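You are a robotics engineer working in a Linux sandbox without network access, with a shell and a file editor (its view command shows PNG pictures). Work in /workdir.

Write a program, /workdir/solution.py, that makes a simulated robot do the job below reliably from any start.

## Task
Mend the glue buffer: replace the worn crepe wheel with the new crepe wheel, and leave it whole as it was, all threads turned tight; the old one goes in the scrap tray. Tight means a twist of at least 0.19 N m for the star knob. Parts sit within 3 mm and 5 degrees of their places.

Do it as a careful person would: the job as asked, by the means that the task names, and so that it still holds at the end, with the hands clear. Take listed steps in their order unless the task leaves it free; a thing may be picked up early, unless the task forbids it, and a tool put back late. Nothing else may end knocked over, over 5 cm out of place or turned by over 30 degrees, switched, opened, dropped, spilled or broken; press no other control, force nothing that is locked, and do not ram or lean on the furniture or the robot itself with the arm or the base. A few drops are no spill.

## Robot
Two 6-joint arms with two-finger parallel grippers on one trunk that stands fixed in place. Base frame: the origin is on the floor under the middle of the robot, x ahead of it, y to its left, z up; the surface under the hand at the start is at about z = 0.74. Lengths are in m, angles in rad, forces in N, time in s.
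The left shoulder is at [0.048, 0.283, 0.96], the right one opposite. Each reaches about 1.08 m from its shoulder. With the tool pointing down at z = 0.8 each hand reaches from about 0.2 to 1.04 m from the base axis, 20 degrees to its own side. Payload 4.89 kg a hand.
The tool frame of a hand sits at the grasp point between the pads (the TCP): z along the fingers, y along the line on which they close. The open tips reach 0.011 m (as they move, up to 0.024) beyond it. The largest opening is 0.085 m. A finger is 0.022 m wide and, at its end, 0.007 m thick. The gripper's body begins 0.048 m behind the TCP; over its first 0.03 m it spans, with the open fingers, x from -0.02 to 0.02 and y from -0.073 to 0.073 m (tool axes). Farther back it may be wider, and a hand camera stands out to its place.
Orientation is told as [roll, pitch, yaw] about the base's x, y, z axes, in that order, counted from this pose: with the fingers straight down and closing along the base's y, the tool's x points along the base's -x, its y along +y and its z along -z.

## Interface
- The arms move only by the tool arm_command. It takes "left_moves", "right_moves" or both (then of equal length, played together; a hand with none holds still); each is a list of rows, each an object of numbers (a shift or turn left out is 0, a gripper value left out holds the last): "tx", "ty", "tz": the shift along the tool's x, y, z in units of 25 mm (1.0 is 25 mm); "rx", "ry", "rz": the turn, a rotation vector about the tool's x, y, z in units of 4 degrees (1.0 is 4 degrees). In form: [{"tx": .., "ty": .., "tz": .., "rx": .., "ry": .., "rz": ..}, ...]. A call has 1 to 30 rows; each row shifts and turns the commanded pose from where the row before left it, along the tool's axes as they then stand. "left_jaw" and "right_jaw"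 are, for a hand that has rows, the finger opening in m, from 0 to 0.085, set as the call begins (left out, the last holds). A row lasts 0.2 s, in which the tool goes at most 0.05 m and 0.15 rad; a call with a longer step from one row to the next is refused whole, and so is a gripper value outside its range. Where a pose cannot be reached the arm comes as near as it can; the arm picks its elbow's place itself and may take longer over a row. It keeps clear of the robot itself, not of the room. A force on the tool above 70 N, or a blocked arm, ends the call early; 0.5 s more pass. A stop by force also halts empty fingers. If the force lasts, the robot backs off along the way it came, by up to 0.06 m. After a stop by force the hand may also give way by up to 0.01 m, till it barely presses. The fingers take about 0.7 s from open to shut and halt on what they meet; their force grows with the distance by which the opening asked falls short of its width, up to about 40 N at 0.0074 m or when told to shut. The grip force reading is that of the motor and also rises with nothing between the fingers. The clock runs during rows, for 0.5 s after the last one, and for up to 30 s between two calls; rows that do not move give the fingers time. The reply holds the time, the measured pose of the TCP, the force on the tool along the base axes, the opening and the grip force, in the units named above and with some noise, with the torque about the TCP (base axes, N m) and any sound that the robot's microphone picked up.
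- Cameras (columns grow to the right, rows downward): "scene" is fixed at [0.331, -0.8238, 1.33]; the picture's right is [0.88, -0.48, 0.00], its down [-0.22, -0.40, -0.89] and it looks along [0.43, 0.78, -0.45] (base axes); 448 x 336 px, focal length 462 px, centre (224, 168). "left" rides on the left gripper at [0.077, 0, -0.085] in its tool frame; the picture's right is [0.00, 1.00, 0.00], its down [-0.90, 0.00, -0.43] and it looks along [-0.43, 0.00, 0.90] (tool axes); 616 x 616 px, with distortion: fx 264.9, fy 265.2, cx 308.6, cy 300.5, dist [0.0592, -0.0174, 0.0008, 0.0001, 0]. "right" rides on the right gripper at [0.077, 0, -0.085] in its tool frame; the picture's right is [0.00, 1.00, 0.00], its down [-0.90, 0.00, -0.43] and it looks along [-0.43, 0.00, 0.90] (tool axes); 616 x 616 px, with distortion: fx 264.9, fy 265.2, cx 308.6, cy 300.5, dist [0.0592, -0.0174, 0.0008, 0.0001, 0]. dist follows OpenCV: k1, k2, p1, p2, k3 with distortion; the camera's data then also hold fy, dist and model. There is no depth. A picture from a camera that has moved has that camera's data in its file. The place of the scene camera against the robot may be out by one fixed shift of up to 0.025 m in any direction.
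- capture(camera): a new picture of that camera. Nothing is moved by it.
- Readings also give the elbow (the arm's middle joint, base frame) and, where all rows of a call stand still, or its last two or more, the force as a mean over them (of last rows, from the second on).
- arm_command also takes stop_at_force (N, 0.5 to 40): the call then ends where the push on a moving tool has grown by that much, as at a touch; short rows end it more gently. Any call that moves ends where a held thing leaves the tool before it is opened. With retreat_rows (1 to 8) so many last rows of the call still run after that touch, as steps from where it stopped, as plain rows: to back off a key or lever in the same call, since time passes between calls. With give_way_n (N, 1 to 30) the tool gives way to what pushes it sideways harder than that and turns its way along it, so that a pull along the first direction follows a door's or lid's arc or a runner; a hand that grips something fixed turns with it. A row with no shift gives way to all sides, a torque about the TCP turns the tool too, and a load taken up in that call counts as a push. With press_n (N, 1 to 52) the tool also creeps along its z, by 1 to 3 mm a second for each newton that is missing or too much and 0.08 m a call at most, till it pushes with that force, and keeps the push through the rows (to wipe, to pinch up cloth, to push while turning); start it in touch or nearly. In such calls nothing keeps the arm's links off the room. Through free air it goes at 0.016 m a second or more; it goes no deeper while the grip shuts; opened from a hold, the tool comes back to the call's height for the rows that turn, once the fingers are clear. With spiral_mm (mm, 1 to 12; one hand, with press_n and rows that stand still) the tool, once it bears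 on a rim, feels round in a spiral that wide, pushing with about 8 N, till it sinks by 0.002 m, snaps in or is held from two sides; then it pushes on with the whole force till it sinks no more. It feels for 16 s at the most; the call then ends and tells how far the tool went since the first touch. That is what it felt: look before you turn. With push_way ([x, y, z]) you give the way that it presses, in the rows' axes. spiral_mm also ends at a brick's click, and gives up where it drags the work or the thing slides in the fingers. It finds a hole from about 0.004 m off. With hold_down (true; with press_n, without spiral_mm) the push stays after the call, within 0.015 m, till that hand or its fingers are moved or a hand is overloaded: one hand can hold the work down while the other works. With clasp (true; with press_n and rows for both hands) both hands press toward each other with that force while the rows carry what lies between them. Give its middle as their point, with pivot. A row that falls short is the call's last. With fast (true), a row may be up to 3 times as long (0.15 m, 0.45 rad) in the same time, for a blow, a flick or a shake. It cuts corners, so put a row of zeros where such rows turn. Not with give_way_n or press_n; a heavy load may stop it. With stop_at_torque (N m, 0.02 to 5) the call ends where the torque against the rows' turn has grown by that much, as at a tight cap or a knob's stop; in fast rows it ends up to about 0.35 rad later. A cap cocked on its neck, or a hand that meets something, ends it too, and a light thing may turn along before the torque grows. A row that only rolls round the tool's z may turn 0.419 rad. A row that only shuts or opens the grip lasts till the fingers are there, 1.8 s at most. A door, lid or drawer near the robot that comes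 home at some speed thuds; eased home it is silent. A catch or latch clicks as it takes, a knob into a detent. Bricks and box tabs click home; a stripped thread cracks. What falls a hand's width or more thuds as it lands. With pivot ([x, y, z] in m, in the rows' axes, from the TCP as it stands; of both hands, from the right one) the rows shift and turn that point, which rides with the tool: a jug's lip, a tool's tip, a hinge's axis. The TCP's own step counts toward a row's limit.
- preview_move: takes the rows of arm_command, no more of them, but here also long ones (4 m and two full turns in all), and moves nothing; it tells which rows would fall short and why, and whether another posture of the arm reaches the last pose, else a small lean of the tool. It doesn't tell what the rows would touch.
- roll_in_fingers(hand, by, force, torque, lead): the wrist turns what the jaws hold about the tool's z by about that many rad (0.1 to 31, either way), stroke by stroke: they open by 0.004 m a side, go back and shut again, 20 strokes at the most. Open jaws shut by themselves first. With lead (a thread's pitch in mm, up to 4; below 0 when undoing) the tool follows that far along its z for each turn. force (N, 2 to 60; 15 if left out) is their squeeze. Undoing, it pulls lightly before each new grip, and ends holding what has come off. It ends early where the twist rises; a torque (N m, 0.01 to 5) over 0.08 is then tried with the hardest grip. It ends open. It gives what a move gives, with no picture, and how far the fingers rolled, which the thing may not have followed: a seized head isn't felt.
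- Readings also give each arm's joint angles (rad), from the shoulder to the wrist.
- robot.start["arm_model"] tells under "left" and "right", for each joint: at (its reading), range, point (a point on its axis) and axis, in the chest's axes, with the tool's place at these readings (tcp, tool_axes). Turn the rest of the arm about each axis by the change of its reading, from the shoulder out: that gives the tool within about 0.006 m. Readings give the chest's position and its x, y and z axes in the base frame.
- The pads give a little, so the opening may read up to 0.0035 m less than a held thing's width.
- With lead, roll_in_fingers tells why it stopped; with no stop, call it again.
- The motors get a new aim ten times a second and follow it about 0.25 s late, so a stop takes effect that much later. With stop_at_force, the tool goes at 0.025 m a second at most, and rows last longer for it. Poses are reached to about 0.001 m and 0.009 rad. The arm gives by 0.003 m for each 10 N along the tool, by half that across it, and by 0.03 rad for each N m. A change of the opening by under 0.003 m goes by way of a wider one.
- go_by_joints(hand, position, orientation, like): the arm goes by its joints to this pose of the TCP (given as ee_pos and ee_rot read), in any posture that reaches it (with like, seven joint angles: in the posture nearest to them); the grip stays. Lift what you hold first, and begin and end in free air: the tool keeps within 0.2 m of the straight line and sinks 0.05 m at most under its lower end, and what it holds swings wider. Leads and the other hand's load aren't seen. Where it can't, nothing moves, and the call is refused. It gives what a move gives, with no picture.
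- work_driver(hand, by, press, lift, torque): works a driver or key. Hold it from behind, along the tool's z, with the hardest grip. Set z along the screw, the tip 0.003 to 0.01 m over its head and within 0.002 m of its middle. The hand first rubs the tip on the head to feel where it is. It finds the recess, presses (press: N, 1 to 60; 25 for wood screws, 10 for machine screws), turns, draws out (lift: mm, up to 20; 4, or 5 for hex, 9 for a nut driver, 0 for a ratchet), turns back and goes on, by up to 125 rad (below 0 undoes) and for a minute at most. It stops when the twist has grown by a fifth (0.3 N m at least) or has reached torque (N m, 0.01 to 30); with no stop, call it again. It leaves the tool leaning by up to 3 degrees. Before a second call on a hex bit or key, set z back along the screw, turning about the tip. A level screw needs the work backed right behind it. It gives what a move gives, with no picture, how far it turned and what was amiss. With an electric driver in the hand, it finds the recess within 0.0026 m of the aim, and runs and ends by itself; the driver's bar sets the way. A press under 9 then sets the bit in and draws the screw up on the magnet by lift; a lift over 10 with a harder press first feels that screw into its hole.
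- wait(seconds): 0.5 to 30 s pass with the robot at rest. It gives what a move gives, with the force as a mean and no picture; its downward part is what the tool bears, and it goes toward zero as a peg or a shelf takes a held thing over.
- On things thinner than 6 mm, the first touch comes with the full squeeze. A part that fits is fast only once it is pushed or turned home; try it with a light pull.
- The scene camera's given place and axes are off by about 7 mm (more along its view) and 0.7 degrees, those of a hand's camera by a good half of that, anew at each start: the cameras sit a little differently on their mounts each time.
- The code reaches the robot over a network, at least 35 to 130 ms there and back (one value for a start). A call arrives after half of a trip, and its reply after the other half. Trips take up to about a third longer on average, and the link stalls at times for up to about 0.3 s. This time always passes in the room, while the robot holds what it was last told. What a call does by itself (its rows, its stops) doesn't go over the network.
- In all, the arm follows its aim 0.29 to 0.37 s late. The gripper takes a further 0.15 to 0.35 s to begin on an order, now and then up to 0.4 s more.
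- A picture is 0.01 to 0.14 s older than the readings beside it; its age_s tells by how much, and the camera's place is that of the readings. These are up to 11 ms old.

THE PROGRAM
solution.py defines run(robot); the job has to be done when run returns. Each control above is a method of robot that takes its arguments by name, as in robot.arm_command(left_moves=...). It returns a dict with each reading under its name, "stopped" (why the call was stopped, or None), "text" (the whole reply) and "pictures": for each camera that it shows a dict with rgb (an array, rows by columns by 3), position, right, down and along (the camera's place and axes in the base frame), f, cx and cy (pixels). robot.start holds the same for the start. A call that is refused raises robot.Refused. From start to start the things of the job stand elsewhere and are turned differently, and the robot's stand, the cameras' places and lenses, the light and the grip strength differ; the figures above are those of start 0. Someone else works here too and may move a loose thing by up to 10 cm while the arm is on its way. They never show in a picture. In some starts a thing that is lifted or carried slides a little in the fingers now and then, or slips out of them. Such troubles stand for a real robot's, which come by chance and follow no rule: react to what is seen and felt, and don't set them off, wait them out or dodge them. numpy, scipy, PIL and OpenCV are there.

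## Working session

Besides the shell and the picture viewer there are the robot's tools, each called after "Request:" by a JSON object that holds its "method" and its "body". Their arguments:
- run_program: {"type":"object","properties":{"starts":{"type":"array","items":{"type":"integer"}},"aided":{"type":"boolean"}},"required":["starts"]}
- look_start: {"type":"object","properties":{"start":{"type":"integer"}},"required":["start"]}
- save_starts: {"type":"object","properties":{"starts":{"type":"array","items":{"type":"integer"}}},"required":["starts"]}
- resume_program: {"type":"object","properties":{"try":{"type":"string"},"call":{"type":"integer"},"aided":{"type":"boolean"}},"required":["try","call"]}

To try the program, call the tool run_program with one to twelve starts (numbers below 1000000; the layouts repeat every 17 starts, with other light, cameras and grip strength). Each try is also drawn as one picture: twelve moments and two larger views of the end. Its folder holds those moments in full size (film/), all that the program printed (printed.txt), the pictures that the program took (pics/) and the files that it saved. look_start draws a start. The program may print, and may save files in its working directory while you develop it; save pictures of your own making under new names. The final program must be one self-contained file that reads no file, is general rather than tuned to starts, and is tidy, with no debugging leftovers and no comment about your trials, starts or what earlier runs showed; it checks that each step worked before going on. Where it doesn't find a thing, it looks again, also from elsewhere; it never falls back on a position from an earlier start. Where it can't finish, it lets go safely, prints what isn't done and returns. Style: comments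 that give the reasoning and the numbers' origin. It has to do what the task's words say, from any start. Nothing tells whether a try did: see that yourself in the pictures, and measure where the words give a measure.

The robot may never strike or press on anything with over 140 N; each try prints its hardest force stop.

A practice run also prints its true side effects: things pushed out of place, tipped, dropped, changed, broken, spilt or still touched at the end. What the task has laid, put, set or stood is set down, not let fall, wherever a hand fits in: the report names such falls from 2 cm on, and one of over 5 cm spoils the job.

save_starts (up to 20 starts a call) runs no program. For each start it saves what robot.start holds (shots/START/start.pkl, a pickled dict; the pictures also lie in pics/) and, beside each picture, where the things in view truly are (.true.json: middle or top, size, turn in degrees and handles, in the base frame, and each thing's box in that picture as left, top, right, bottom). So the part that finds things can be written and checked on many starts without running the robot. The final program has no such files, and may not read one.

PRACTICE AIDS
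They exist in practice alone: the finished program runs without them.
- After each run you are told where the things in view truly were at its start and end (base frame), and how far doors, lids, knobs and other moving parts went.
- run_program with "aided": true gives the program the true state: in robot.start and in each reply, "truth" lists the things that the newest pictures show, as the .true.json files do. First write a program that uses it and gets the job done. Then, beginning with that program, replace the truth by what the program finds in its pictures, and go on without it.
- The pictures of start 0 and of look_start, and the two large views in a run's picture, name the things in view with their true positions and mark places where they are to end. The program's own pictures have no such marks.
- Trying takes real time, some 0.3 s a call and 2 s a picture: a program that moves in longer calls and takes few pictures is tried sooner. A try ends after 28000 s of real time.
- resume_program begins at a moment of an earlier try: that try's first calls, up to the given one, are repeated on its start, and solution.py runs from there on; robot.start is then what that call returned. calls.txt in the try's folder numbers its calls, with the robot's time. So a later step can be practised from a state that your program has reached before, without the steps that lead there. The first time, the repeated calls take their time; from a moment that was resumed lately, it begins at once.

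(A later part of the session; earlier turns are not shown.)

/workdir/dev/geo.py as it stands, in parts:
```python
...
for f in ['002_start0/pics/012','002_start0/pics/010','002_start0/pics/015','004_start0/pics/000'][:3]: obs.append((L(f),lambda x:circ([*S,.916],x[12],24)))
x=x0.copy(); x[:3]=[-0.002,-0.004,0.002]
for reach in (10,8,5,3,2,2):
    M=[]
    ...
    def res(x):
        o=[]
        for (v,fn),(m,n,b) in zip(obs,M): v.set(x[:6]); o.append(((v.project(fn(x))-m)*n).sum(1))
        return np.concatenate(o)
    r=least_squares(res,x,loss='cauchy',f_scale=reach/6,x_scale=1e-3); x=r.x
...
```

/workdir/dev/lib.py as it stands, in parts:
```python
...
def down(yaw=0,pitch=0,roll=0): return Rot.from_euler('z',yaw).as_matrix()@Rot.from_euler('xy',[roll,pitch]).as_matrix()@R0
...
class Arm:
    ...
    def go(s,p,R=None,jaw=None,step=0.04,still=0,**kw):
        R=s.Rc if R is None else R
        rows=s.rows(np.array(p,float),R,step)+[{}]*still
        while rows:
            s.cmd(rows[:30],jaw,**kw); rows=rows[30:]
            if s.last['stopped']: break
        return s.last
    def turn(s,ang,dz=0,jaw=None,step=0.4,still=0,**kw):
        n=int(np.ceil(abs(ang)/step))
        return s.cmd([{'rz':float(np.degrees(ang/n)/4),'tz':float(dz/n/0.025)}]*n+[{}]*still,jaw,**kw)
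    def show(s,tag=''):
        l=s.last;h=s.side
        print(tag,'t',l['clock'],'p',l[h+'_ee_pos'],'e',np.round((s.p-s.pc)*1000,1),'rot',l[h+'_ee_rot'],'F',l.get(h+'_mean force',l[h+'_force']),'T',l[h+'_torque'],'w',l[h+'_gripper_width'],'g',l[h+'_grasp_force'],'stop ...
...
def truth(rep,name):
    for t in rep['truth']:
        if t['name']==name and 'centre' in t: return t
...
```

View /workdir/a.png

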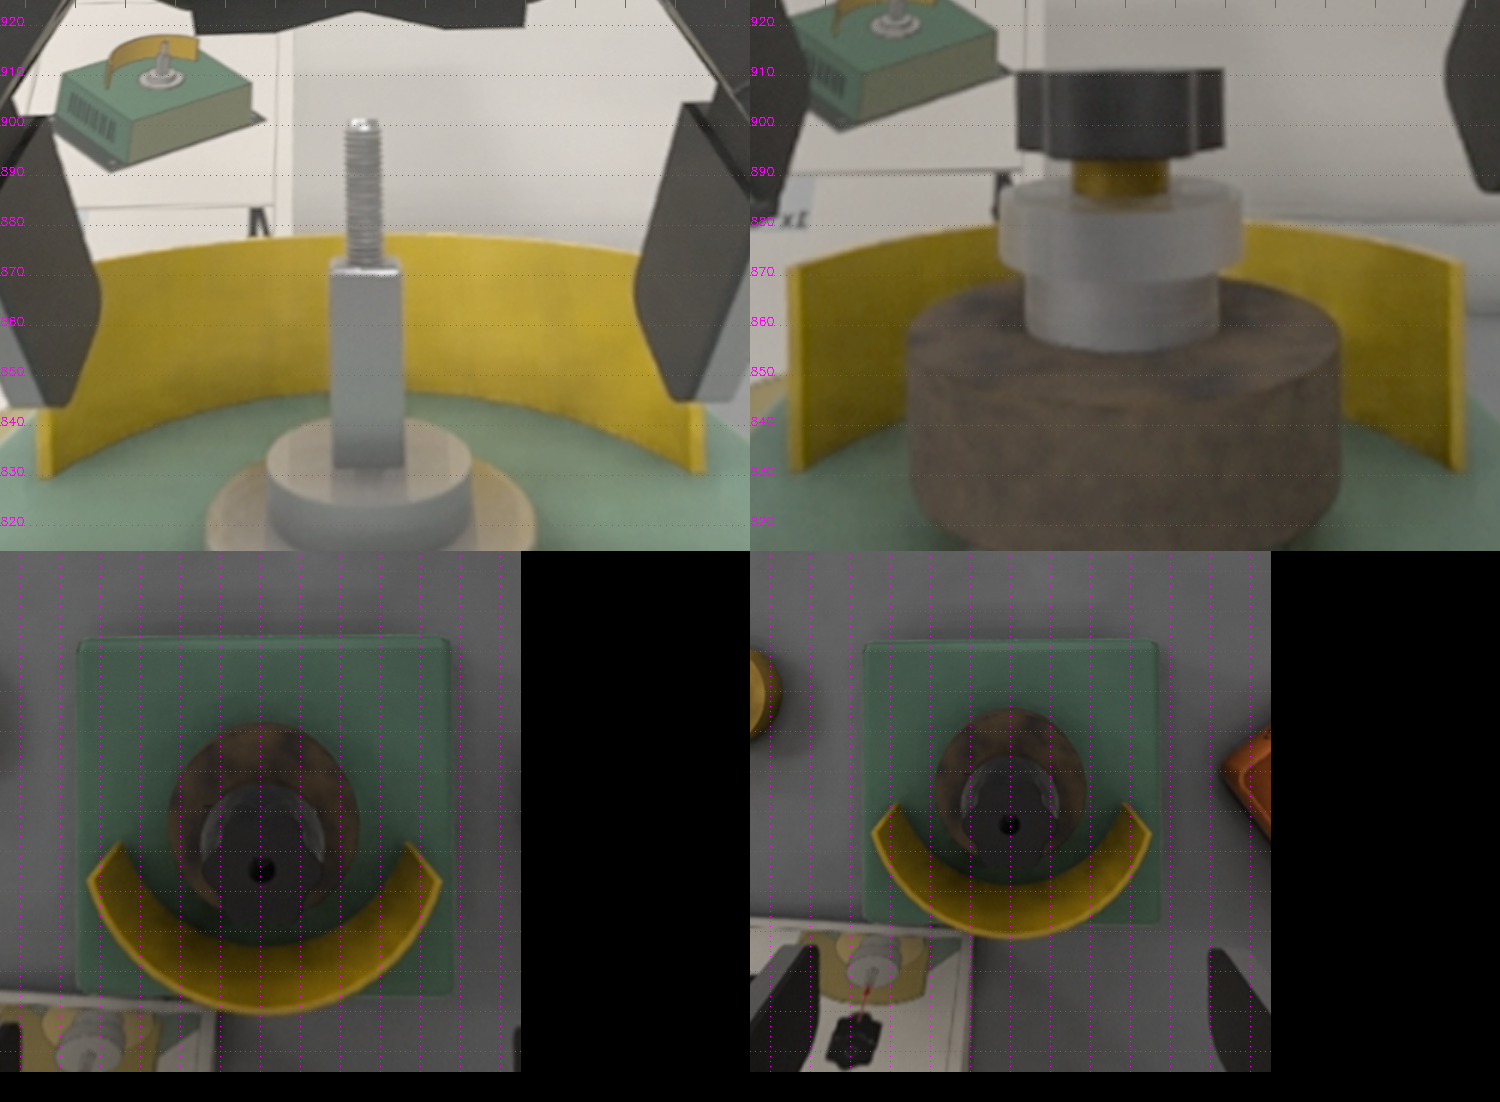

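```bash
cd /workdir; sed -i 's/x\[:3\]=\[-0.002,-0.004,0.002\]/x[:3]=[0.002,0.005,0.001]/; s/for reach in (10,8,5,3,2,2)/for reach in (4,4,3,3,2,2)/; s/return np.concatenate(o)/return np.concatenate(o+[(x-x0)\/0.01])/' dev/geo.py; python3 dev/geo.py
```

```text
{'mx': 0.38, 'my': 4.75, 'mz': 7.12, 'rx': -7.7, 'ry': -8.79, 'rz': -9.6, 'hub_r': 19.0, 'fl_r': 23.96, 'fh_r': 4.5, 'wh_r': 41.9, 'wh_z': 765.1, 'worn_r': 42.0, 'kh_r': 4.17} 0.31478869118106934
0.11 19.72 | 0.24 19.46 | 0.23 8.14 | 0.25 14.93 | 0.49 10.15 | 0.36 8.34 | 0.81 10.16 | 0.15 5.45 | 0.46 5.8 | 1.3 4.7 | 0.48 8.74 | 0.44 3.67 | 0.29 5.15 | 1.14 4.33 | 0.21 4.7 | 0.28 5.35 | 
```

View /workdir/a.png

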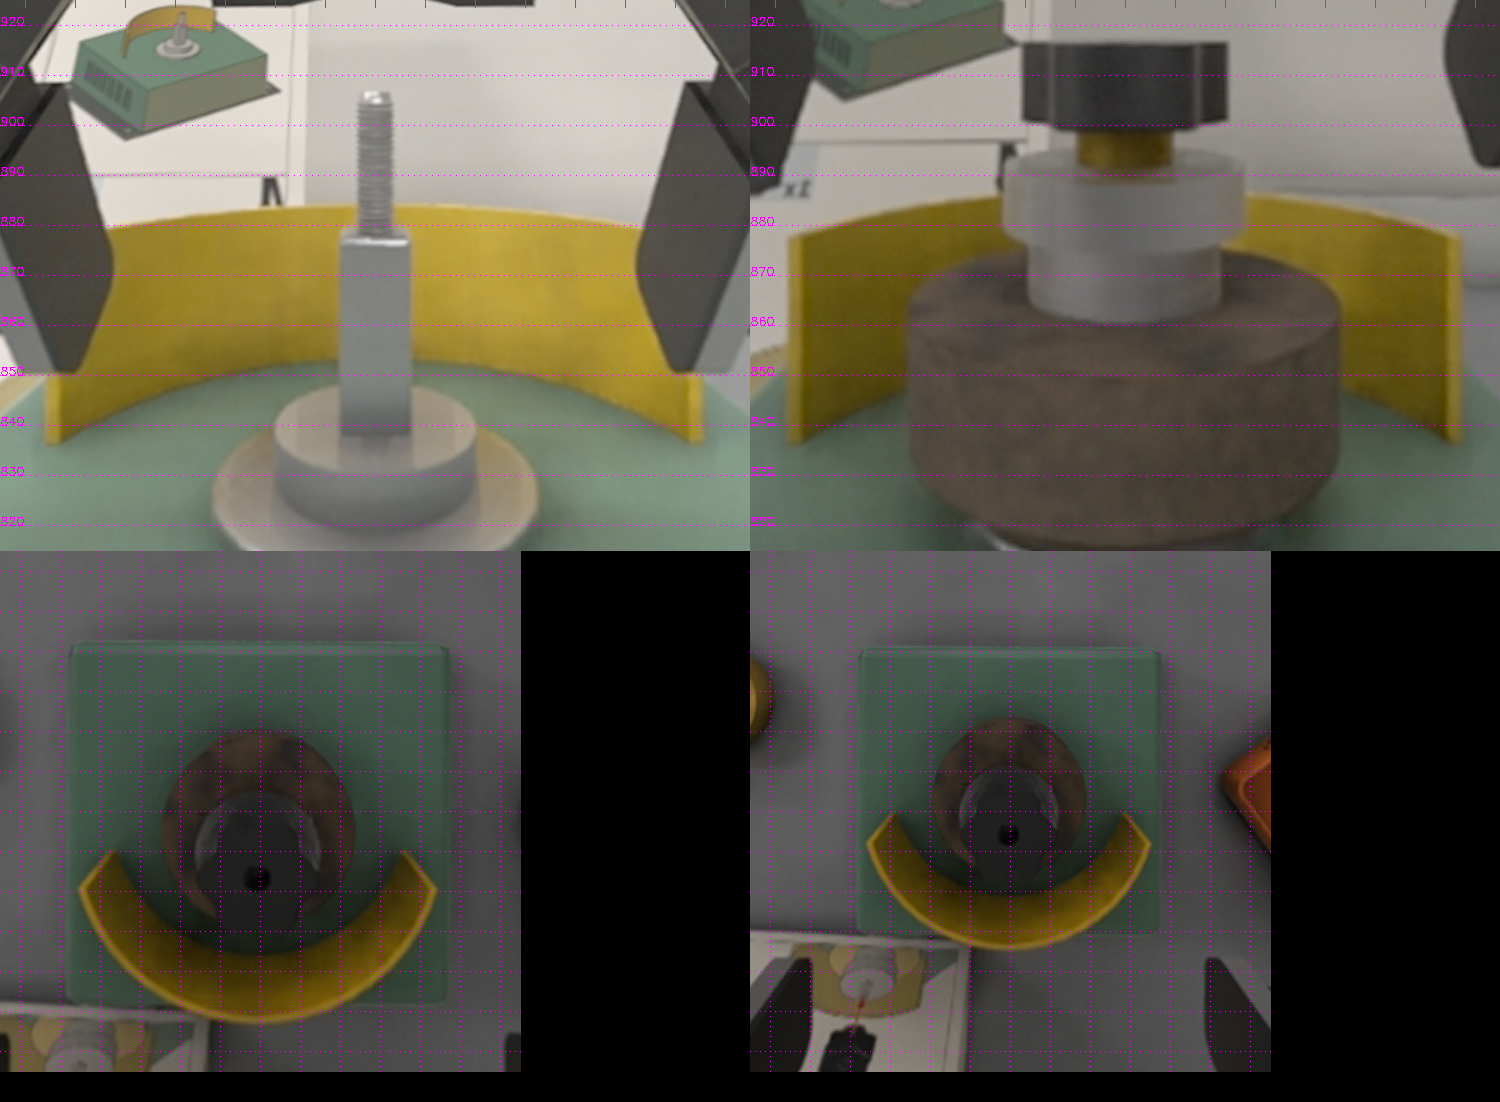

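```bash
cd /workdir; cat > dev/collect1.py <<'E'
def run(robot):
    A=Arm(robot,'right');B=Arm(robot,'left')
    D=[]
    def snap(tag):
        r=robot.capture(camera='right'); D.append(dict(tag=tag,pic=r['pictures']['right'],truth=r['truth'],p=A.p,R=A.R,w=A.w)); A.show(tag); return r
    B.go([0.40,0.42,1.12],down(0))
    A.go([0.64,-0.12,1.13],down(0,-0.1),still=2); r=snap('survey')
    k=np.array(truth(r,'star knob')['centre'])+[0,0,0.012]
    az=np.arctan2(k[1]+0.42,k[0]-0.06)+np.arcsin(0.133/np.hypot(k[1]+0.42,k[0]-0.06))*-1
    print('az',az)
    def u(a): return np.array([np.cos(a),np.sin(a),0])
    A.go(k+[0,0,0.08]-0.02*u(az),down(az,-0.1),still=2);snap('high')
    A.go(k+[0,0,0.02]-0.03*u(az),down(az,-0.4),still=2);snap('tilt')
    for a,off,h in [(0,0,0.03),(1.75,0.077,0.035),(2.3,0,0.03),(-1.75,0.077,0.035),(-2.3,0,0.03)]:
        A.go(k+[0,0,h]+off*u(az+a)*0,None)
        A.turn(-((az+a)-np.arctan2(-A.Rc[1,0],-A.Rc[0,0]))+1e-6) if a else None
        A.go(k+[0,0,h]+off*u(az+a),down(az+a),still=2);snap(f'cal{a}')
    A.go(k+[0,0,0.06]);A.turn(-2.3)
    w=np.array(truth(r,'new crepe wheel')['centre'])+[0,0,0.02]
    A.go([w[0],w[1],0.98],down(0),still=2);r=snap('wheel_high')
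    w=np.array(truth(r,'new crepe wheel')['centre'])+[0,0,0.02]
    A.go(w+[0,0,0.06],down(0),still=2);snap('wheel_low')
    try:
        print(robot.preview_move(right_moves=[{'tx':-20.0}]))
    except Exception as e: print(e)
    pickle.dump(D,open('data.pkl','wb'))
E
cat dev/lib.py dev/collect1.py > solution.py
```

```text
(no output)
```

Request:
{"method": "run_program", "body": {"starts": [0,2,3,4,6,9,12,15], "aided": true}}

```text
start 0: the program ran to its end; ended at 36 s after 33 calls; force stops 0; side effects: none; picture: runs/010_start0/film.png
truly, at the start (base frame, m): new crepe wheel middle [0.657, -0.291, 0.76], turned -157.0 degrees; steel flange middle [0.7, -0.05, 0.886], turned -90.0 degrees; star knob middle [0.7, -0.05, 0.904], turned -90.0 degrees; worn crepe wheel middle [0.7, -0.05, 0.86], turned -90.0 degrees; scrap tray top [0.73, 0.222, 0.744], turned -53.0 degrees; scrap tray middle [0.73, 0.222, 0.757], turned -53.0 degrees
truly, at the end (base frame, m): new crepe wheel middle [0.657, -0.291, 0.76], turned -157.0 degrees; steel flange middle [0.7, -0.05, 0.886], turned -90.0 degrees; star knob middle [0.7, -0.05, 0.904], turned -90.0 degrees; worn crepe wheel middle [0.7, -0.05, 0.86], turned -90.0 degrees; scrap tray top [0.73, 0.222, 0.744], turned -53.0 degrees; felt wheel middle [0.73, -0.42, 0.76], turned -80.0 degrees; leaflet middle [0.944, -0.297, 0.873], turned -93.0 degrees
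.342] F [0.13, 0.1, 0.19] T [0.0, -0.03, -0.01] w 0.0851 g 0.1 stop None 
cal0 t 11.1 p [0.7007, -0.0496, 0.9455] e [ 0.7  0.4 -0.5] rot [0.002, -0.002, 0.344] F [-0.07, 0.25, 0.05] T [0.03, 0.01, 0.01] w 0.0851 g 0.0 stop None 
cal1.75 t 15.4 p [0.6626, 0.0175, 0.9512] e [1.  0.8 0.2] rot [0.003, -0.002, 2.091] F [0.01, 0.43, 0.24] T [-0.01, 0.04, -0.01] w 0.0851 g 0.0 stop None 
cal2.3 t 19.1 p [0.6999, -0.0501, 0.946] e [-0.1 -0.1 -0. ] rot [0.002, -0.002, 2.642] F [0.01, -0.04, -0.05] T [0.0, 0.01, 0.01] w 0.0851 g 0.2 stop None 
cal-1.75 t 24.6 p [0.7112, -0.1266, 0.9501] e [-1.4 -0.6 -0.9] rot [0.0, -0.002, -1.407] F [0.22, -0.63, -0.06] T [0.01, 0.0, -0.01] w 0.0851 g 0.1 stop None 
cal-2.3 t 28.3 p [0.6995, -0.0504, 0.9454] e [-0.5 -0.4 -0.6] rot [0.0, -0.002, -1.956] F [-0.13, 0.07, 0.07] T [0.0, -0.01, -0.02] w 0.0851 g 0.1 stop None 
wheel_high t 33.8 p [0.658, -0.2905, 0.9796] e [ 1.   0.5 -0.4] rot [0.0, 0.0, 0.002] F [-0.46, -0.58, -0.05] T [-0.01, 0.05, 0.01] w 0.0851 g 0.1 stop None 
wheel_low t 35.8 p [0.6579, -0.29, 0.8396] e [ 0.9  1.  -0.4] rot [0.0, 0.0, 0.002] F [0.46, -0.01, -0.38] T [0.0, 0.01, 0.02] w 0.0851 g 0.0 stop None 
{'stopped': None, 'text': 'right hand would fall short: row 1 (row 1: joint 3 at its end (1 is at the shoulder); short by 0.188 m and 0.0 rad; no clear posture reaches the last pose from here)', 'right hand would fall short': 'row 1 (row 1: joint 3 at its end (1 is at the shoulder); short by 0.188 m and 0.0 rad; no clear posture reaches the last pose from here)', 'truth': [{'name': 'new crepe wheel', 'centre': [0.657, -0.291, 0.76], 'size': [0.084, 0.084, 0.04], 'yaw': -157.0, 'tilt': 0, 'foot_top_z': [0.74, 0.78]}, {'name': 'steel flange', 'centre': [0.7, -0.05, 0.886], 'size': [0.048, 0.048, 0.012], 'yaw': -90.0, 'tilt': 0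, 'foot_top_z': [0.88, 0.892]}, {'name': 'star knob', 'centre': [0.7, -0.05, 0.904], 'size': [0.038, 0.038, 0.024], 'yaw': -90.0, 'tilt': 0, 'foot_top_z': [0.892, 0.916]}, {'name': 'worn crepe wheel', 'centre': [0.7, -0.05, 0.86], 'size': [0.084, 0.084, 0.04], 'yaw': -90.0, 'tilt': 0, 'foot_top_z': [0.84, 0.88]}, {'name': 'scrap tray', 'top': [0.73, 0.222, 0.744], 'size': [0.136, 0.126], 'yaw': -53.0}, {'name': 'felt wheel', 'centre': [0.73, -0.42, 0.76], 'size': [0.084, 0.084, 0.04], 'yaw': -80.0, 'tilt': 0, 'foot_top_z': [0.74, 0.78]}, {'name': 'leaflet', 'centre': [0.944, -0.297, 0.873], 'size': [0.42, 0.193, 0.265], 'yaw': -93.0, 'tilt': 0, 'foot_top_z': [0.74, 1.005]}], 'pictures': {}}

start 2: the program ran to its end; ended at 39 s after 33 calls; force stops 0; side effects: none; picture: runs/010_start2/film.png
truly, at the start (base frame, m): new crepe wheel middle [0.69, -0.248, 0.76], turned 147.0 degrees; steel flange middle [0.8, 0.0, 0.886], turned -90.0 degrees; star knob middle [0.8, 0.0, 0.904], turned -90.0 degrees; worn crepe wheel middle [0.8, 0.0, 0.86], turned -90.0 degrees; scrap tray top [0.855, 0.259, 0.744], turned -123.0 degrees
truly, at the end (base frame, m): new crepe wheel middle [0.69, -0.248, 0.76], turned 147.0 degrees; steel flange middle [0.8, 0.0, 0.886], turned -90.0 degrees; star knob middle [0.8, 0.0, 0.904], turned -90.0 degrees; worn crepe wheel middle [0.8, 0.0, 0.86], turned -90.0 degrees; scrap tray top [0.855, 0.259, 0.744], turned -123.0 degrees; felt wheel middle [0.83, -0.37, 0.76], turned -80.0 degrees; leaflet middle [1.048, -0.169, 0.873], turned -86.0 degrees
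[0.23, 0.11, 0.33] T [-0.03, 0.0, -0.02] w 0.0852 g 0.1 stop None 
cal0 t 12.2 p [0.8004, -0.0002, 0.946] e [ 0.4 -0.2 -0. ] rot [0.0, 0.0, 0.358] F [-0.52, -0.37, 0.12] T [-0.01, 0.0, 0.02] w 0.0852 g 0.0 stop None 
cal1.75 t 16.7 p [0.7609, 0.0656, 0.9507] e [ 0.4 -0.5 -0.3] rot [0.002, -0.002, 2.112] F [-0.23, 0.14, 0.21] T [-0.03, 0.0, -0.03] w 0.0852 g 0.2 stop None 
cal2.3 t 20.6 p [0.8006, -0.0001, 0.946] e [ 0.6 -0.1 -0. ] rot [0.002, -0.002, 2.657] F [0.14, 0.1, 0.03] T [0.01, 0.0, -0.01] w 0.0852 g 0.0 stop None 
cal-1.75 t 26.5 p [0.8136, -0.0771, 0.9511] e [-0.2 -1.3  0.1] rot [-0.002, -0.004, -1.393] F [0.12, -0.6, -0.05] T [0.01, -0.02, -0.03] w 0.0852 g 0.1 stop None 
cal-2.3 t 30.5 p [0.8003, 0.0002, 0.9462] e [0.3 0.2 0.2] rot [-0.002, -0.003, -1.941] F [0.01, 0.14, 0.17] T [-0.01, 0.0, -0.02] w 0.0852 g 0.1 stop None 
wheel_high t 36.4 p [0.6893, -0.2483, 0.9806] e [-0.7 -0.3  0.6] rot [-0.003, -0.002, -0.002] F [-0.34, -0.77, -0.29] T [0.0, -0.01, -0.03] w 0.0852 g 0.1 stop None 
wheel_low t 38.5 p [0.6885, -0.2497, 0.841] e [-1.5 -1.7  1. ] rot [-0.003, 0.0, -0.002] F [0.34, -0.09, -0.07] T [-0.01, 0.01, 0.03] w 0.0852 g 0.1 stop None 
{'stopped': None, 'text': 'right hand would fall short: row 1 (row 1: joint 3 at its end (1 is at the shoulder); short by 0.227 m and 0.0 rad; no clear posture reaches the last pose from here)', 'right hand would fall short': 'row 1 (row 1: joint 3 at its end (1 is at the shoulder); short by 0.227 m and 0.0 rad; no clear posture reaches the last pose from here)', 'truth': [{'name': 'new crepe wheel', 'centre': [0.69, -0.248, 0.76], 'size': [0.084, 0.084, 0.04], 'yaw': 147.0, 'tilt': 0, 'foot_top_z': [0.74, 0.78]}, {'name': 'steel flange', 'centre': [0.8, 0.0, 0.886], 'size': [0.048, 0.048, 0.012], 'yaw': -90.0, 'tilt':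 0, 'foot_top_z': [0.88, 0.892]}, {'name': 'star knob', 'centre': [0.8, 0.0, 0.904], 'size': [0.038, 0.038, 0.024], 'yaw': -90.0, 'tilt': 0, 'foot_top_z': [0.892, 0.916]}, {'name': 'worn crepe wheel', 'centre': [0.8, 0.0, 0.86], 'size': [0.084, 0.084, 0.04], 'yaw': -90.0, 'tilt': 0, 'foot_top_z': [0.84, 0.88]}, {'name': 'scrap tray', 'top': [0.855, 0.259, 0.744], 'size': [0.136, 0.126], 'yaw': -123.0}, {'name': 'felt wheel', 'centre': [0.83, -0.37, 0.76], 'size': [0.084, 0.084, 0.04], 'yaw': -80.0, 'tilt': 0, 'foot_top_z': [0.74, 0.78]}, {'name': 'leaflet', 'centre': [1.048, -0.169, 0.873], 'size': [0.42, 0.193, 0.265], 'yaw': -86.0, 'tilt': 0, 'foot_top_z': [0.74, 1.005]}], 'pictures': {}}

start 3: the program ran to its end; ended at 36 s after 33 calls; force stops 0; side effects: none; picture: runs/010_start3/film.png
truly, at the start (base frame, m): new crepe wheel middle [0.811, -0.264, 0.76], turned 118.0 degrees; steel flange middle [0.75, -0.05, 0.886], turned -90.0 degrees; star knob middle [0.75, -0.05, 0.904], turned -90.0 degrees; worn crepe wheel middle [0.75, -0.05, 0.86], turned -90.0 degrees; scrap tray top [0.72, 0.293, 0.744], turned -58.0 degrees; scrap tray middle [0.72, 0.293, 0.757], turned -58.0 degrees
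truly, at the end (base frame, m): new crepe wheel middle [0.811, -0.264, 0.76], turned 118.0 degrees; steel flange middle [0.75, -0.05, 0.886], turned -90.0 degrees; star knob middle [0.75, -0.05, 0.904], turned -90.0 degrees; worn crepe wheel middle [0.75, -0.05, 0.86], turned -90.0 degrees; scrap tray top [0.72, 0.293, 0.744], turned -58.0 degrees; felt wheel middle [0.78, -0.42, 0.76], turned -80.0 degrees; leaflet middle [1.059, -0.283, 0.873], turned -89.0 degrees
 0.318] F [0.23, 0.18, 0.32] T [0.0, 0.03, -0.03] w 0.0852 g 0.1 stop None 
cal0 t 11.8 p [0.7487, -0.049, 0.946] e [-1.3  1.  -0. ] rot [0.002, 0.0, 0.319] F [-0.22, -0.18, 0.22] T [-0.01, 0.01, 0.0] w 0.0852 g 0.1 stop None 
cal1.75 t 16.1 p [0.7133, 0.0177, 0.9494] e [ 0.3  0.2 -1.6] rot [0.005, -0.002, 2.07] F [-0.42, 0.41, 0.15] T [-0.01, 0.0, 0.03] w 0.0852 g 0.1 stop None 
cal2.3 t 19.8 p [0.7508, -0.0501, 0.9463] e [ 0.8 -0.1  0.3] rot [0.002, 0.0, 2.621] F [-0.12, -0.26, -0.03] T [-0.03, 0.0, 0.01] w 0.0852 g 0.0 stop None 
cal-1.75 t 25.2 p [0.7593, -0.1269, 0.9503] e [-1.6 -0.7 -0.7] rot [-0.004, 0.0, -1.429] F [0.01, -1.01, -0.27] T [-0.01, 0.01, -0.03] w 0.0852 g 0.1 stop None 
cal-2.3 t 28.9 p [0.7478, -0.0509, 0.9458] e [-2.2 -0.9 -0.2] rot [-0.002, 0.0, -1.979] F [0.3, 0.01, -0.1] T [0.0, -0.01, 0.0] w 0.0852 g 0.2 stop None 
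wheel_high t 34.1 p [0.8072, -0.2635, 0.9828] e [-3.8  0.5  2.8] rot [0.0, -0.002, -0.002] F [0.03, -0.67, 0.13] T [0.0, 0.01, 0.02] w 0.0852 g 0.0 stop None 
wheel_low t 36.2 p [0.808, -0.2622, 0.8397] e [-3.   1.8 -0.3] rot [0.0, 0.0, 0.0] F [0.3, 0.33, -0.41] T [-0.01, 0.02, -0.03] w 0.0852 g 0.1 stop None 
{'stopped': None, 'text': 'right hand would fall short: row 1 (row 1: joint 3 at its end (1 is at the shoulder); short by 0.344 m and 0.0 rad; no clear posture reaches the last pose from here)', 'right hand would fall short': 'row 1 (row 1: joint 3 at its end (1 is at the shoulder); short by 0.344 m and 0.0 rad; no clear posture reaches the last pose from here)', 'truth': [{'name': 'new crepe wheel', 'centre': [0.811, -0.264, 0.76], 'size': [0.084, 0.084, 0.04], 'yaw': 118.0, 'tilt': 0, 'foot_top_z': [0.74, 0.78]}, {'name': 'steel flange', 'centre': [0.75, -0.05, 0.886], 'size': [0.048, 0.048, 0.012], 'yaw': -90.0, 'tilt': 0, 'foot_top_z': [0.88, 0.892]}, {'name': 'star knob', 'centre': [0.75, -0.05, 0.904], 'size': [0.038, 0.038, 0.024], 'yaw': -90.0, 'tilt': 0, 'foot_top_z': [0.892, 0.916]}, {'name': 'worn crepe wheel', 'centre': [0.75, -0.05, 0.86], 'size': [0.084, 0.084, 0.04], 'yaw': -90.0, 'tilt': 0, 'foot_top_z': [0.84, 0.88]}, {'name': 'scrap tray', 'top': [0.72, 0.293, 0.744], 'size': [0.136, 0.126], 'yaw': -58.0}, {'name': 'felt wheel', 'centre': [0.78, -0.42, 0.76], 'size': [0.084, 0.084, 0.04], 'yaw': -80.0, 'tilt': 0, 'foot_top_z': [0.74, 0.78]}, {'name': 'leaflet', 'centre': [1.059, -0.283, 0.873], 'size': [0.42, 0.193, 0.265], 'yaw': -89.0, 'tilt': 0, 'foot_top_z': [0.74, 1.005]}], 'pictures': {}}

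start 4: the program ran to its end; ended at 36 s after 33 calls; force stops 0; side effects: none; picture: runs/010_start4/film.png
truly, at the start (base frame, m): new crepe wheel middle [0.807, -0.305, 0.76], turned -174.0 degrees; steel flange middle [0.85, -0.1, 0.886], turned -90.0 degrees; star knob middle [0.85, -0.1, 0.904], turned -90.0 degrees; worn crepe wheel middle [0.85, -0.1, 0.86], turned -90.0 degrees; scrap tray top [0.849, 0.214, 0.744], turned -106.0 degrees
truly, at the end (base frame, m): new crepe wheel middle [0.807, -0.305, 0.76], turned -174.0 degrees; steel flange middle [0.85, -0.1, 0.886], turned -90.0 degrees; star knob middle [0.85, -0.1, 0.904], turned -90.0 degrees; worn crepe wheel middle [0.85, -0.1, 0.86], turned -90.0 degrees; scrap tray top [0.849, 0.214, 0.744], turned -106.0 degrees; felt wheel middle [0.88, -0.47, 0.76], turned -80.0 degrees; leaflet middle [1.115, -0.341, 0.873], turned -92.0 degrees
.227] F [0.37, -0.02, 0.4] T [0.0, 0.0, 0.0] w 0.0853 g 0.1 stop None 
cal0 t 11.9 p [0.8498, -0.1001, 0.946] e [-0.2 -0.1 -0. ] rot [0.004, -0.001, 0.225] F [-0.31, 0.07, 0.28] T [-0.03, 0.0, 0.03] w 0.0853 g 0.0 stop None 
cal1.75 t 15.9 p [0.82, -0.0282, 0.951] e [ 0.5  1.1 -0. ] rot [0.0, -0.002, 1.974] F [-0.24, 0.58, -0.07] T [-0.01, 0.02, -0.01] w 0.0853 g 0.1 stop None 
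cal2.3 t 19.4 p [0.8497, -0.0994, 0.946] e [-0.3  0.6 -0. ] rot [0.0, -0.004, 2.524] F [0.09, -0.03, -0.06] T [-0.01, 0.0, 0.0] w 0.0853 g 0.0 stop None 
cal-1.75 t 24.8 p [0.8539, -0.1777, 0.9512] e [ 0.1 -0.8  0.2] rot [0.0, 0.0, -1.52] F [-0.01, -0.09, -0.24] T [-0.01, -0.01, 0.01] w 0.0853 g 0.1 stop None 
cal-2.3 t 28.4 p [0.8503, -0.0998, 0.9461] e [0.3 0.2 0.1] rot [0.0, 0.0, -2.072] F [-0.04, -0.06, 0.06] T [0.02, 0.01, 0.02] w 0.0853 g 0.0 stop None 
wheel_high t 33.5 p [0.8058, -0.3037, 0.9802] e [-1.2  1.3  0.2] rot [-0.001, 0.004, 0.002] F [-0.16, -0.65, -0.1] T [0.0, -0.02, 0.02] w 0.0853 g 0.0 stop None 
wheel_low t 35.4 p [0.8065, -0.3044, 0.84] e [-0.5  0.6  0. ] rot [-0.001, 0.002, 0.002] F [0.31, -0.13, -0.56] T [0.0, -0.01, 0.03] w 0.0853 g 0.1 stop None 
{'stopped': None, 'text': 'right hand would fall short: row 1 (row 1: joint 3 at its end (1 is at the shoulder); short by 0.336 m and 0.0 rad; no clear posture reaches the last pose from here)', 'right hand would fall short': 'row 1 (row 1: joint 3 at its end (1 is at the shoulder); short by 0.336 m and 0.0 rad; no clear posture reaches the last pose from here)', 'truth': [{'name': 'new crepe wheel', 'centre': [0.807, -0.305, 0.76], 'size': [0.084, 0.084, 0.04], 'yaw': -174.0, 'tilt': 0, 'foot_top_z': [0.74, 0.78]}, {'name': 'steel flange', 'centre': [0.85, -0.1, 0.886], 'size': [0.048, 0.048, 0.012], 'yaw': -90.0, 'tilt': 0, 'foot_top_z': [0.88, 0.892]}, {'name': 'star knob', 'centre': [0.85, -0.1, 0.904], 'size': [0.038, 0.038, 0.024], 'yaw': -90.0, 'tilt': 0, 'foot_top_z': [0.892, 0.916]}, {'name': 'worn crepe wheel', 'centre': [0.85, -0.1, 0.86], 'size': [0.084, 0.084, 0.04], 'yaw': -90.0, 'tilt': 0, 'foot_top_z': [0.84, 0.88]}, {'name': 'scrap tray', 'top': [0.849, 0.214, 0.744], 'size': [0.136,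 0.126], 'yaw': -106.0}, {'name': 'felt wheel', 'centre': [0.88, -0.47, 0.76], 'size': [0.084, 0.084, 0.04], 'yaw': -80.0, 'tilt': 0, 'foot_top_z': [0.74, 0.78]}, {'name': 'leaflet', 'centre': [1.115, -0.341, 0.873], 'size': [0.42, 0.193, 0.265], 'yaw': -92.0, 'tilt': 0, 'foot_top_z': [0.74, 1.005]}], 'pictures': {}}

start 6: the program ran to its end; ended at 36 s after 33 calls; force stops 0; side effects: none; picture: runs/010_start6/film.png
truly, at the start (base frame, m): new crepe wheel middle [0.504, -0.08, 0.76], turned -32.0 degrees; steel flange middle [0.75, 0.0, 0.886], turned -90.0 degrees; star knob middle [0.75, 0.0, 0.904], turned -90.0 degrees; worn crepe wheel middle [0.75, 0.0, 0.86], turned -90.0 degrees; scrap tray top [0.652, 0.323, 0.744], turned -59.0 degrees
truly, at the end (base frame, m): new crepe wheel middle [0.504, -0.08, 0.76], turned -32.0 degrees; steel flange middle [0.75, 0.0, 0.886], turned -90.0 degrees; star knob middle [0.75, 0.0, 0.904], turned -90.0 degrees; worn crepe wheel middle [0.75, 0.0, 0.86], turned -90.0 degrees; scrap tray top [0.652, 0.323, 0.744], turned -59.0 degrees; felt wheel middle [0.78, -0.37, 0.76], turned -80.0 degrees; scrap tray middle [0.652, 0.323, 0.757], turned -59.0 degrees
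-0.4, 0.383] F [0.01, 0.25, 0.08] T [0.0, 0.01, 0.03] w 0.085 g 0.2 stop None 
cal0 t 10.9 p [0.7493, 0.0006, 0.9453] e [-0.7  0.6 -0.7] rot [0.001, 0.002, 0.382] F [-0.49, -0.42, 0.37] T [0.03, -0.03, 0.01] w 0.085 g 0.1 stop None 
cal1.75 t 15.1 p [0.7087, 0.0667, 0.9505] e [-0.4  1.5 -0.5] rot [0.002, 0.0, 2.133] F [-0.28, 0.34, 0.09] T [0.01, -0.02, 0.01] w 0.085 g 0.0 stop None 
cal2.3 t 18.7 p [0.7482, 0.0014, 0.9456] e [-1.8  1.4 -0.4] rot [0.002, 0.0, 2.681] F [0.09, -0.03, 0.13] T [-0.03, 0.03, -0.01] w 0.085 g 0.0 stop None 
cal-1.75 t 24.2 p [0.7647, -0.0745, 0.9499] e [-0.8  0.9 -1.1] rot [-0.002, -0.002, -1.369] F [0.27, -0.42, 0.11] T [-0.03, 0.0, -0.01] w 0.085 g 0.1 stop None 
cal-2.3 t 27.8 p [0.749, 0.0006, 0.9444] e [-1.   0.6 -1.6] rot [-0.002, -0.002, -1.92] F [-0.03, -0.26, 0.21] T [0.03, -0.01, -0.03] w 0.085 g 0.1 stop None 
wheel_high t 33.2 p [0.5032, -0.0788, 0.9805] e [-0.8  1.2  0.5] rot [0.0, 0.002, 0.0] F [-0.9, -0.16, 0.06] T [0.0, -0.03, 0.01] w 0.085 g 0.1 stop None 
wheel_low t 35.3 p [0.5012, -0.0809, 0.8402] e [-2.8 -0.9  0.2] rot [0.0, 0.002, 0.002] F [0.34, 0.21, -0.56] T [-0.01, 0.0, -0.03] w 0.085 g 0.0 stop None 
{'stopped': None, 'text': 'right hand would fall short: row 1 (row 1: joint 3 at its end (1 is at the shoulder); short by 0.09 m and 0.0 rad; no clear posture reaches the last pose from here)', 'right hand would fall short': 'row 1 (row 1: joint 3 at its end (1 is at the shoulder); short by 0.09 m and 0.0 rad; no clear posture reaches the last pose from here)', 'truth': [{'name': 'new crepe wheel', 'centre': [0.504, -0.08, 0.76], 'size': [0.084, 0.084, 0.04], 'yaw': -32.0, 'tilt': 0, 'foot_top_z': [0.74, 0.78]}, {'name': 'steel flange', 'centre': [0.75, 0.0, 0.886], 'size': [0.048, 0.048, 0.012], 'yaw': -90.0, 'tilt': 0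, 'foot_top_z': [0.88, 0.892]}, {'name': 'star knob', 'centre': [0.75, 0.0, 0.904], 'size': [0.038, 0.038, 0.024], 'yaw': -90.0, 'tilt': 0, 'foot_top_z': [0.892, 0.916]}, {'name': 'worn crepe wheel', 'centre': [0.75, 0.0, 0.86], 'size': [0.084, 0.084, 0.04], 'yaw': -90.0, 'tilt': 0, 'foot_top_z': [0.84, 0.88]}, {'name': 'scrap tray', 'top': [0.652, 0.323, 0.744], 'size': [0.136, 0.126], 'yaw': -59.0}, {'name': 'felt wheel', 'centre': [0.78, -0.37, 0.76], 'size': [0.084, 0.084, 0.04], 'yaw': -80.0, 'tilt': 0, 'foot_top_z': [0.74, 0.78]}, {'name': 'scrap tray', 'centre': [0.652, 0.323, 0.757], 'size': [0.15, 0.14, 0.035], 'yaw': -59.0, 'tilt': 0, 'foot_top_z': [0.74, 0.775]}], 'pictures': {}}

start 9: the program ran to its end; ended at 37 s after 33 calls; force stops 0; side effects: none; picture: runs/010_start9/film.png
truly, at the start (base frame, m): new crepe wheel middle [0.59, -0.425, 0.76], turned -89.0 degrees; steel flange middle [0.75, -0.15, 0.886], turned -90.0 degrees; star knob middle [0.75, -0.15, 0.904], turned -90.0 degrees; worn crepe wheel middle [0.75, -0.15, 0.86], turned -90.0 degrees; scrap tray top [0.805, 0.189, 0.744], turned -115.0 degrees
truly, at the end (base frame, m): new crepe wheel middle [0.59, -0.425, 0.76], turned -89.0 degrees; steel flange middle [0.75, -0.15, 0.886], turned -90.0 degrees; star knob middle [0.75, -0.15, 0.904], turned -90.0 degrees; worn crepe wheel middle [0.75, -0.15, 0.86], turned -90.0 degrees; scrap tray top [0.805, 0.189, 0.744], turned -115.0 degrees; felt wheel middle [0.78, -0.52, 0.76], turned -80.0 degrees; leaflet middle [0.974, -0.424, 0.873], turned -90.0 degrees
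0.194] F [0.36, -0.4, 0.55] T [-0.02, 0.03, 0.03] w 0.085 g 0.1 stop None 
cal0 t 12.0 p [0.75, -0.1489, 0.9456] e [ 0.   1.1 -0.4] rot [0.001, 0.002, 0.194] F [0.09, -0.17, -0.26] T [-0.01, 0.01, 0.0] w 0.085 g 0.0 stop None 
cal1.75 t 16.3 p [0.7237, -0.078, 0.9509] e [ 1.7  0.3 -0.1] rot [0.003, 0.0, 1.941] F [0.15, 0.48, 0.04] T [0.01, -0.01, -0.03] w 0.085 g 0.0 stop None 
cal2.3 t 20.0 p [0.7505, -0.1496, 0.9453] e [ 0.5  0.4 -0.7] rot [-0.005, -0.002, 2.492] F [0.19, -0.1, 0.15] T [-0.03, -0.01, -0.02] w 0.085 g 0.1 stop None 
cal-1.75 t 25.5 p [0.7516, -0.2268, 0.9498] e [ 0.6  0.2 -1.2] rot [-0.003, 0.0, -1.555] F [0.32, -0.52, -0.22] T [0.0, -0.01, 0.01] w 0.085 g 0.1 stop None 
cal-2.3 t 29.3 p [0.7508, -0.1494, 0.9459] e [ 0.8  0.6 -0.1] rot [0.0, 0.002, -2.109] F [0.09, -0.02, 0.01] T [0.0, -0.04, 0.01] w 0.085 g 0.1 stop None 
wheel_high t 35.1 p [0.5905, -0.4239, 0.9801] e [0.5 1.1 0.1] rot [0.0, -0.004, -0.002] F [-0.42, -0.75, 0.37] T [0.01, -0.01, -0.02] w 0.085 g 0.1 stop None 
wheel_low t 37.2 p [0.5915, -0.4236, 0.8386] e [ 1.5  1.4 -1.4] rot [0.0, -0.004, 0.0] F [0.87, 0.02, -0.68] T [0.0, 0.0, 0.01] w 0.085 g 0.0 stop None 
{'stopped': None, 'text': 'right hand would fall short: row 1 (row 1: joint 3 at its end (1 is at the shoulder); short by 0.111 m and 0.0 rad; no clear posture reaches the last pose from here)', 'right hand would fall short': 'row 1 (row 1: joint 3 at its end (1 is at the shoulder); short by 0.111 m and 0.0 rad; no clear posture reaches the last pose from here)', 'truth': [{'name': 'new crepe wheel', 'centre': [0.59, -0.425, 0.76], 'size': [0.084, 0.084, 0.04], 'yaw': -89.0, 'tilt': 0, 'foot_top_z': [0.74, 0.78]}, {'name': 'steel flange', 'centre': [0.75, -0.15, 0.886], 'size': [0.048, 0.048, 0.012], 'yaw': -90.0, 'tilt': 0, 'foot_top_z':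 [0.88, 0.892]}, {'name': 'star knob', 'centre': [0.75, -0.15, 0.904], 'size': [0.038, 0.038, 0.024], 'yaw': -90.0, 'tilt': 0, 'foot_top_z': [0.892, 0.916]}, {'name': 'worn crepe wheel', 'centre': [0.75, -0.15, 0.86], 'size': [0.084, 0.084, 0.04], 'yaw': -90.0, 'tilt': 0, 'foot_top_z': [0.84, 0.88]}, {'name': 'scrap tray', 'top': [0.805, 0.189, 0.744], 'size': [0.136, 0.126], 'yaw': -115.0}, {'name': 'felt wheel', 'centre': [0.78, -0.52, 0.76], 'size': [0.084, 0.084, 0.04], 'yaw': -80.0, 'tilt': 0, 'foot_top_z': [0.74, 0.78]}, {'name': 'leaflet', 'centre': [0.974, -0.424, 0.873], 'size': [0.42, 0.193, 0.265], 'yaw': -90.0, 'tilt': 0, 'foot_top_z': [0.74, 1.005]}], 'pictures': {}}

start 12: the program ran to its end; ended at 34 s after 33 calls; force stops 0; side effects: none; picture: runs/010_start12/film.png
truly, at the start (base frame, m): new crepe wheel middle [0.845, -0.323, 0.76], turned 34.0 degrees; steel flange middle [0.8, -0.1, 0.886], turned -90.0 degrees; star knob middle [0.8, -0.1, 0.904], turned -90.0 degrees; worn crepe wheel middle [0.8, -0.1, 0.86], turned -90.0 degrees; scrap tray top [0.888, 0.215, 0.744], turned -87.0 degrees
truly, at the end (base frame, m): new crepe wheel middle [0.845, -0.323, 0.76], turned 34.0 degrees; steel flange middle [0.8, -0.1, 0.886], turned -90.0 degrees; star knob middle [0.8, -0.1, 0.904], turned -90.0 degrees; worn crepe wheel middle [0.8, -0.1, 0.86], turned -90.0 degrees; scrap tray top [0.888, 0.215, 0.744], turned -87.0 degrees; felt wheel middle [0.83, -0.47, 0.76], turned -80.0 degrees; leaflet middle [1.096, -0.322, 0.873], turned -93.0 degrees
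0.07, -0.01] T [-0.01, 0.0, -0.01] w 0.0853 g 0.2 stop None 
cal0 t 10.7 p [0.7994, -0.0998, 0.9456] e [-0.6  0.2 -0.4] rot [-0.004, 0.002, 0.243] F [-0.55, -0.12, 0.24] T [0.03, 0.02, -0.01] w 0.0853 g 0.1 stop None 
cal1.75 t 14.7 p [0.7671, -0.0294, 0.9498] e [-1.4  0.3 -1.2] rot [-0.002, 0.002, 1.993] F [-0.26, 0.7, 0.21] T [-0.03, 0.0, -0.02] w 0.0853 g 0.0 stop None 
cal2.3 t 18.2 p [0.7994, -0.0998, 0.9455] e [-0.6  0.2 -0.5] rot [-0.002, 0.0, 2.539] F [0.17, -0.18, 0.07] T [0.01, 0.01, 0.0] w 0.0853 g 0.0 stop None 
cal-1.75 t 23.4 p [0.8045, -0.1767, 0.9509] e [-0.4  0.1 -0.1] rot [-0.004, 0.0, -1.508] F [0.13, -0.53, -0.06] T [-0.01, 0.03, -0.01] w 0.0853 g 0.2 stop None 
cal-2.3 t 26.9 p [0.7995, -0.1001, 0.9458] e [-0.5 -0.1 -0.2] rot [-0.002, 0.0, -2.056] F [-0.08, -0.08, -0.36] T [-0.03, -0.04, 0.02] w 0.0853 g 0.0 stop None 
wheel_high t 31.9 p [0.8437, -0.3235, 0.9798] e [-1.3 -0.5 -0.2] rot [0.0, 0.002, -0.002] F [0.15, -0.29, 0.2] T [0.02, 0.02, -0.01] w 0.0853 g 0.0 stop None 
wheel_low t 33.9 p [0.8434, -0.3238, 0.8399] e [-1.6 -0.8 -0.1] rot [0.0, 0.002, -0.002] F [0.55, 0.24, -0.51] T [-0.05, -0.02, -0.01] w 0.0853 g 0.1 stop None 
{'stopped': None, 'text': 'right hand would fall short: row 1 (row 1: joint 3 at its end (1 is at the shoulder); short by 0.371 m and 0.0 rad; no clear posture reaches the last pose from here)', 'right hand would fall short': 'row 1 (row 1: joint 3 at its end (1 is at the shoulder); short by 0.371 m and 0.0 rad; no clear posture reaches the last pose from here)', 'truth': [{'name': 'new crepe wheel', 'centre': [0.845, -0.323, 0.76], 'size': [0.084, 0.084, 0.04], 'yaw': 34.0, 'tilt': 0, 'foot_top_z': [0.74, 0.78]}, {'name': 'steel flange', 'centre': [0.8, -0.1, 0.886], 'size': [0.048, 0.048, 0.012], 'yaw': -90.0, 'tilt': 0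, 'foot_top_z': [0.88, 0.892]}, {'name': 'star knob', 'centre': [0.8, -0.1, 0.904], 'size': [0.038, 0.038, 0.024], 'yaw': -90.0, 'tilt': 0, 'foot_top_z': [0.892, 0.916]}, {'name': 'worn crepe wheel', 'centre': [0.8, -0.1, 0.86], 'size': [0.084, 0.084, 0.04], 'yaw': -90.0, 'tilt': 0, 'foot_top_z': [0.84, 0.88]}, {'name': 'scrap tray', 'top': [0.888, 0.215, 0.744], 'size': [0.136, 0.126], 'yaw': -87.0}, {'name': 'felt wheel', 'centre': [0.83, -0.47, 0.76], 'size': [0.084, 0.084, 0.04], 'yaw': -80.0, 'tilt': 0, 'foot_top_z': [0.74, 0.78]}, {'name': 'leaflet', 'centre': [1.096, -0.322, 0.873], 'size': [0.42, 0.193, 0.265], 'yaw': -93.0, 'tilt': 0, 'foot_top_z': [0.74, 1.005]}], 'pictures': {}}

start 15: the program ran to its end; ended at 36 s after 33 calls; force stops 0; side effects: none; picture: runs/010_start15/film.png
truly, at the start (base frame, m): new crepe wheel middle [0.646, -0.143, 0.76], turned 142.0 degrees; steel flange middle [0.8, 0.0, 0.886], turned -90.0 degrees; star knob middle [0.8, 0.0, 0.904], turned -90.0 degrees; worn crepe wheel middle [0.8, 0.0, 0.86], turned -90.0 degrees; scrap tray top [0.839, 0.333, 0.744], turned -97.0 degrees
truly, at the end (base frame, m): new crepe wheel middle [0.646, -0.143, 0.76], turned 142.0 degrees; star knob middle [0.8, 0.0, 0.904], turned -90.0 degrees; worn crepe wheel middle [0.8, 0.0, 0.86], turned -90.0 degrees; scrap tray top [0.839, 0.333, 0.744], turned -97.0 degrees; felt wheel middle [0.83, -0.37, 0.76], turned -80.0 degrees; leaflet middle [1.053, -0.335, 0.873], turned -100.0 degrees
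63] F [0.25, -0.08, -0.08] T [-0.02, -0.02, 0.02] w 0.0852 g 0.0 stop None 
cal0 t 10.8 p [0.8002, -0.0003, 0.9463] e [ 0.2 -0.3  0.3] rot [-0.002, -0.002, 0.363] F [-0.59, -0.16, 0.03] T [0.0, 0.01, -0.03] w 0.0852 g 0.0 stop None 
cal1.75 t 15.1 p [0.7608, 0.0681, 0.9504] e [ 0.3  2.  -0.6] rot [0.0, -0.004, 2.105] F [-0.29, 0.5, -0.07] T [0.0, 0.06, -0.01] w 0.0852 g 0.0 stop None 
cal2.3 t 18.8 p [0.8011, 0.0016, 0.946] e [ 1.1  1.6 -0. ] rot [0.0, -0.003, 2.656] F [0.11, -0.14, 0.11] T [0.0, -0.01, 0.0] w 0.0852 g 0.1 stop None 
cal-1.75 t 24.2 p [0.8133, -0.0757, 0.9501] e [-0.5  0.1 -0.9] rot [-0.002, 0.0, -1.391] F [-0.02, -0.55, -0.33] T [-0.01, 0.03, 0.0] w 0.0852 g 0.0 stop None 
cal-2.3 t 28.0 p [0.7994, -0.0003, 0.9455] e [-0.6 -0.3 -0.5] rot [-0.002, -0.002, -1.941] F [-0.17, 0.04, 0.05] T [0.02, 0.0, 0.02] w 0.0852 g 0.1 stop None 
wheel_high t 33.3 p [0.6459, -0.1442, 0.98] e [-0.1 -1.2 -0. ] rot [0.0, -0.002, -0.002] F [-0.35, -0.51, -0.04] T [0.0, 0.0, 0.03] w 0.0852 g 0.1 stop None 
wheel_low t 35.3 p [0.6445, -0.1416, 0.8396] e [-1.5  1.4 -0.4] rot [0.0, -0.002, -0.002] F [0.41, -0.07, -0.76] T [0.0, 0.0, 0.04] w 0.0852 g 0.0 stop None 
{'stopped': None, 'text': 'right hand would fall short: row 1 (row 1: joint 3 at its end (1 is at the shoulder); short by 0.21 m and 0.0 rad; no clear posture reaches the last pose from here)', 'right hand would fall short': 'row 1 (row 1: joint 3 at its end (1 is at the shoulder); short by 0.21 m and 0.0 rad; no clear posture reaches the last pose from here)', 'truth': [{'name': 'new crepe wheel', 'centre': [0.646, -0.143, 0.76], 'size': [0.084, 0.084, 0.04], 'yaw': 142.0, 'tilt': 0, 'foot_top_z': [0.74, 0.78]}, {'name': 'steel flange', 'centre': [0.8, 0.0, 0.886], 'size': [0.048, 0.048, 0.012], 'yaw': -90.0, 'tilt':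 0, 'foot_top_z': [0.88, 0.892]}, {'name': 'star knob', 'centre': [0.8, 0.0, 0.904], 'size': [0.038, 0.038, 0.024], 'yaw': -90.0, 'tilt': 0, 'foot_top_z': [0.892, 0.916]}, {'name': 'worn crepe wheel', 'centre': [0.8, 0.0, 0.86], 'size': [0.084, 0.084, 0.04], 'yaw': -90.0, 'tilt': 0, 'foot_top_z': [0.84, 0.88]}, {'name': 'scrap tray', 'top': [0.839, 0.333, 0.744], 'size': [0.136, 0.126], 'yaw': -97.0}, {'name': 'felt wheel', 'centre': [0.83, -0.37, 0.76], 'size': [0.084, 0.084, 0.04], 'yaw': -80.0, 'tilt': 0, 'foot_top_z': [0.74, 0.78]}, {'name': 'leaflet', 'centre': [1.053, -0.335, 0.873], 'size': [0.42, 0.193, 0.265], 'yaw': -100.0, 'tilt': 0, 'foot_top_z': [0.74, 1.005]}], 'pictures': {}}
```

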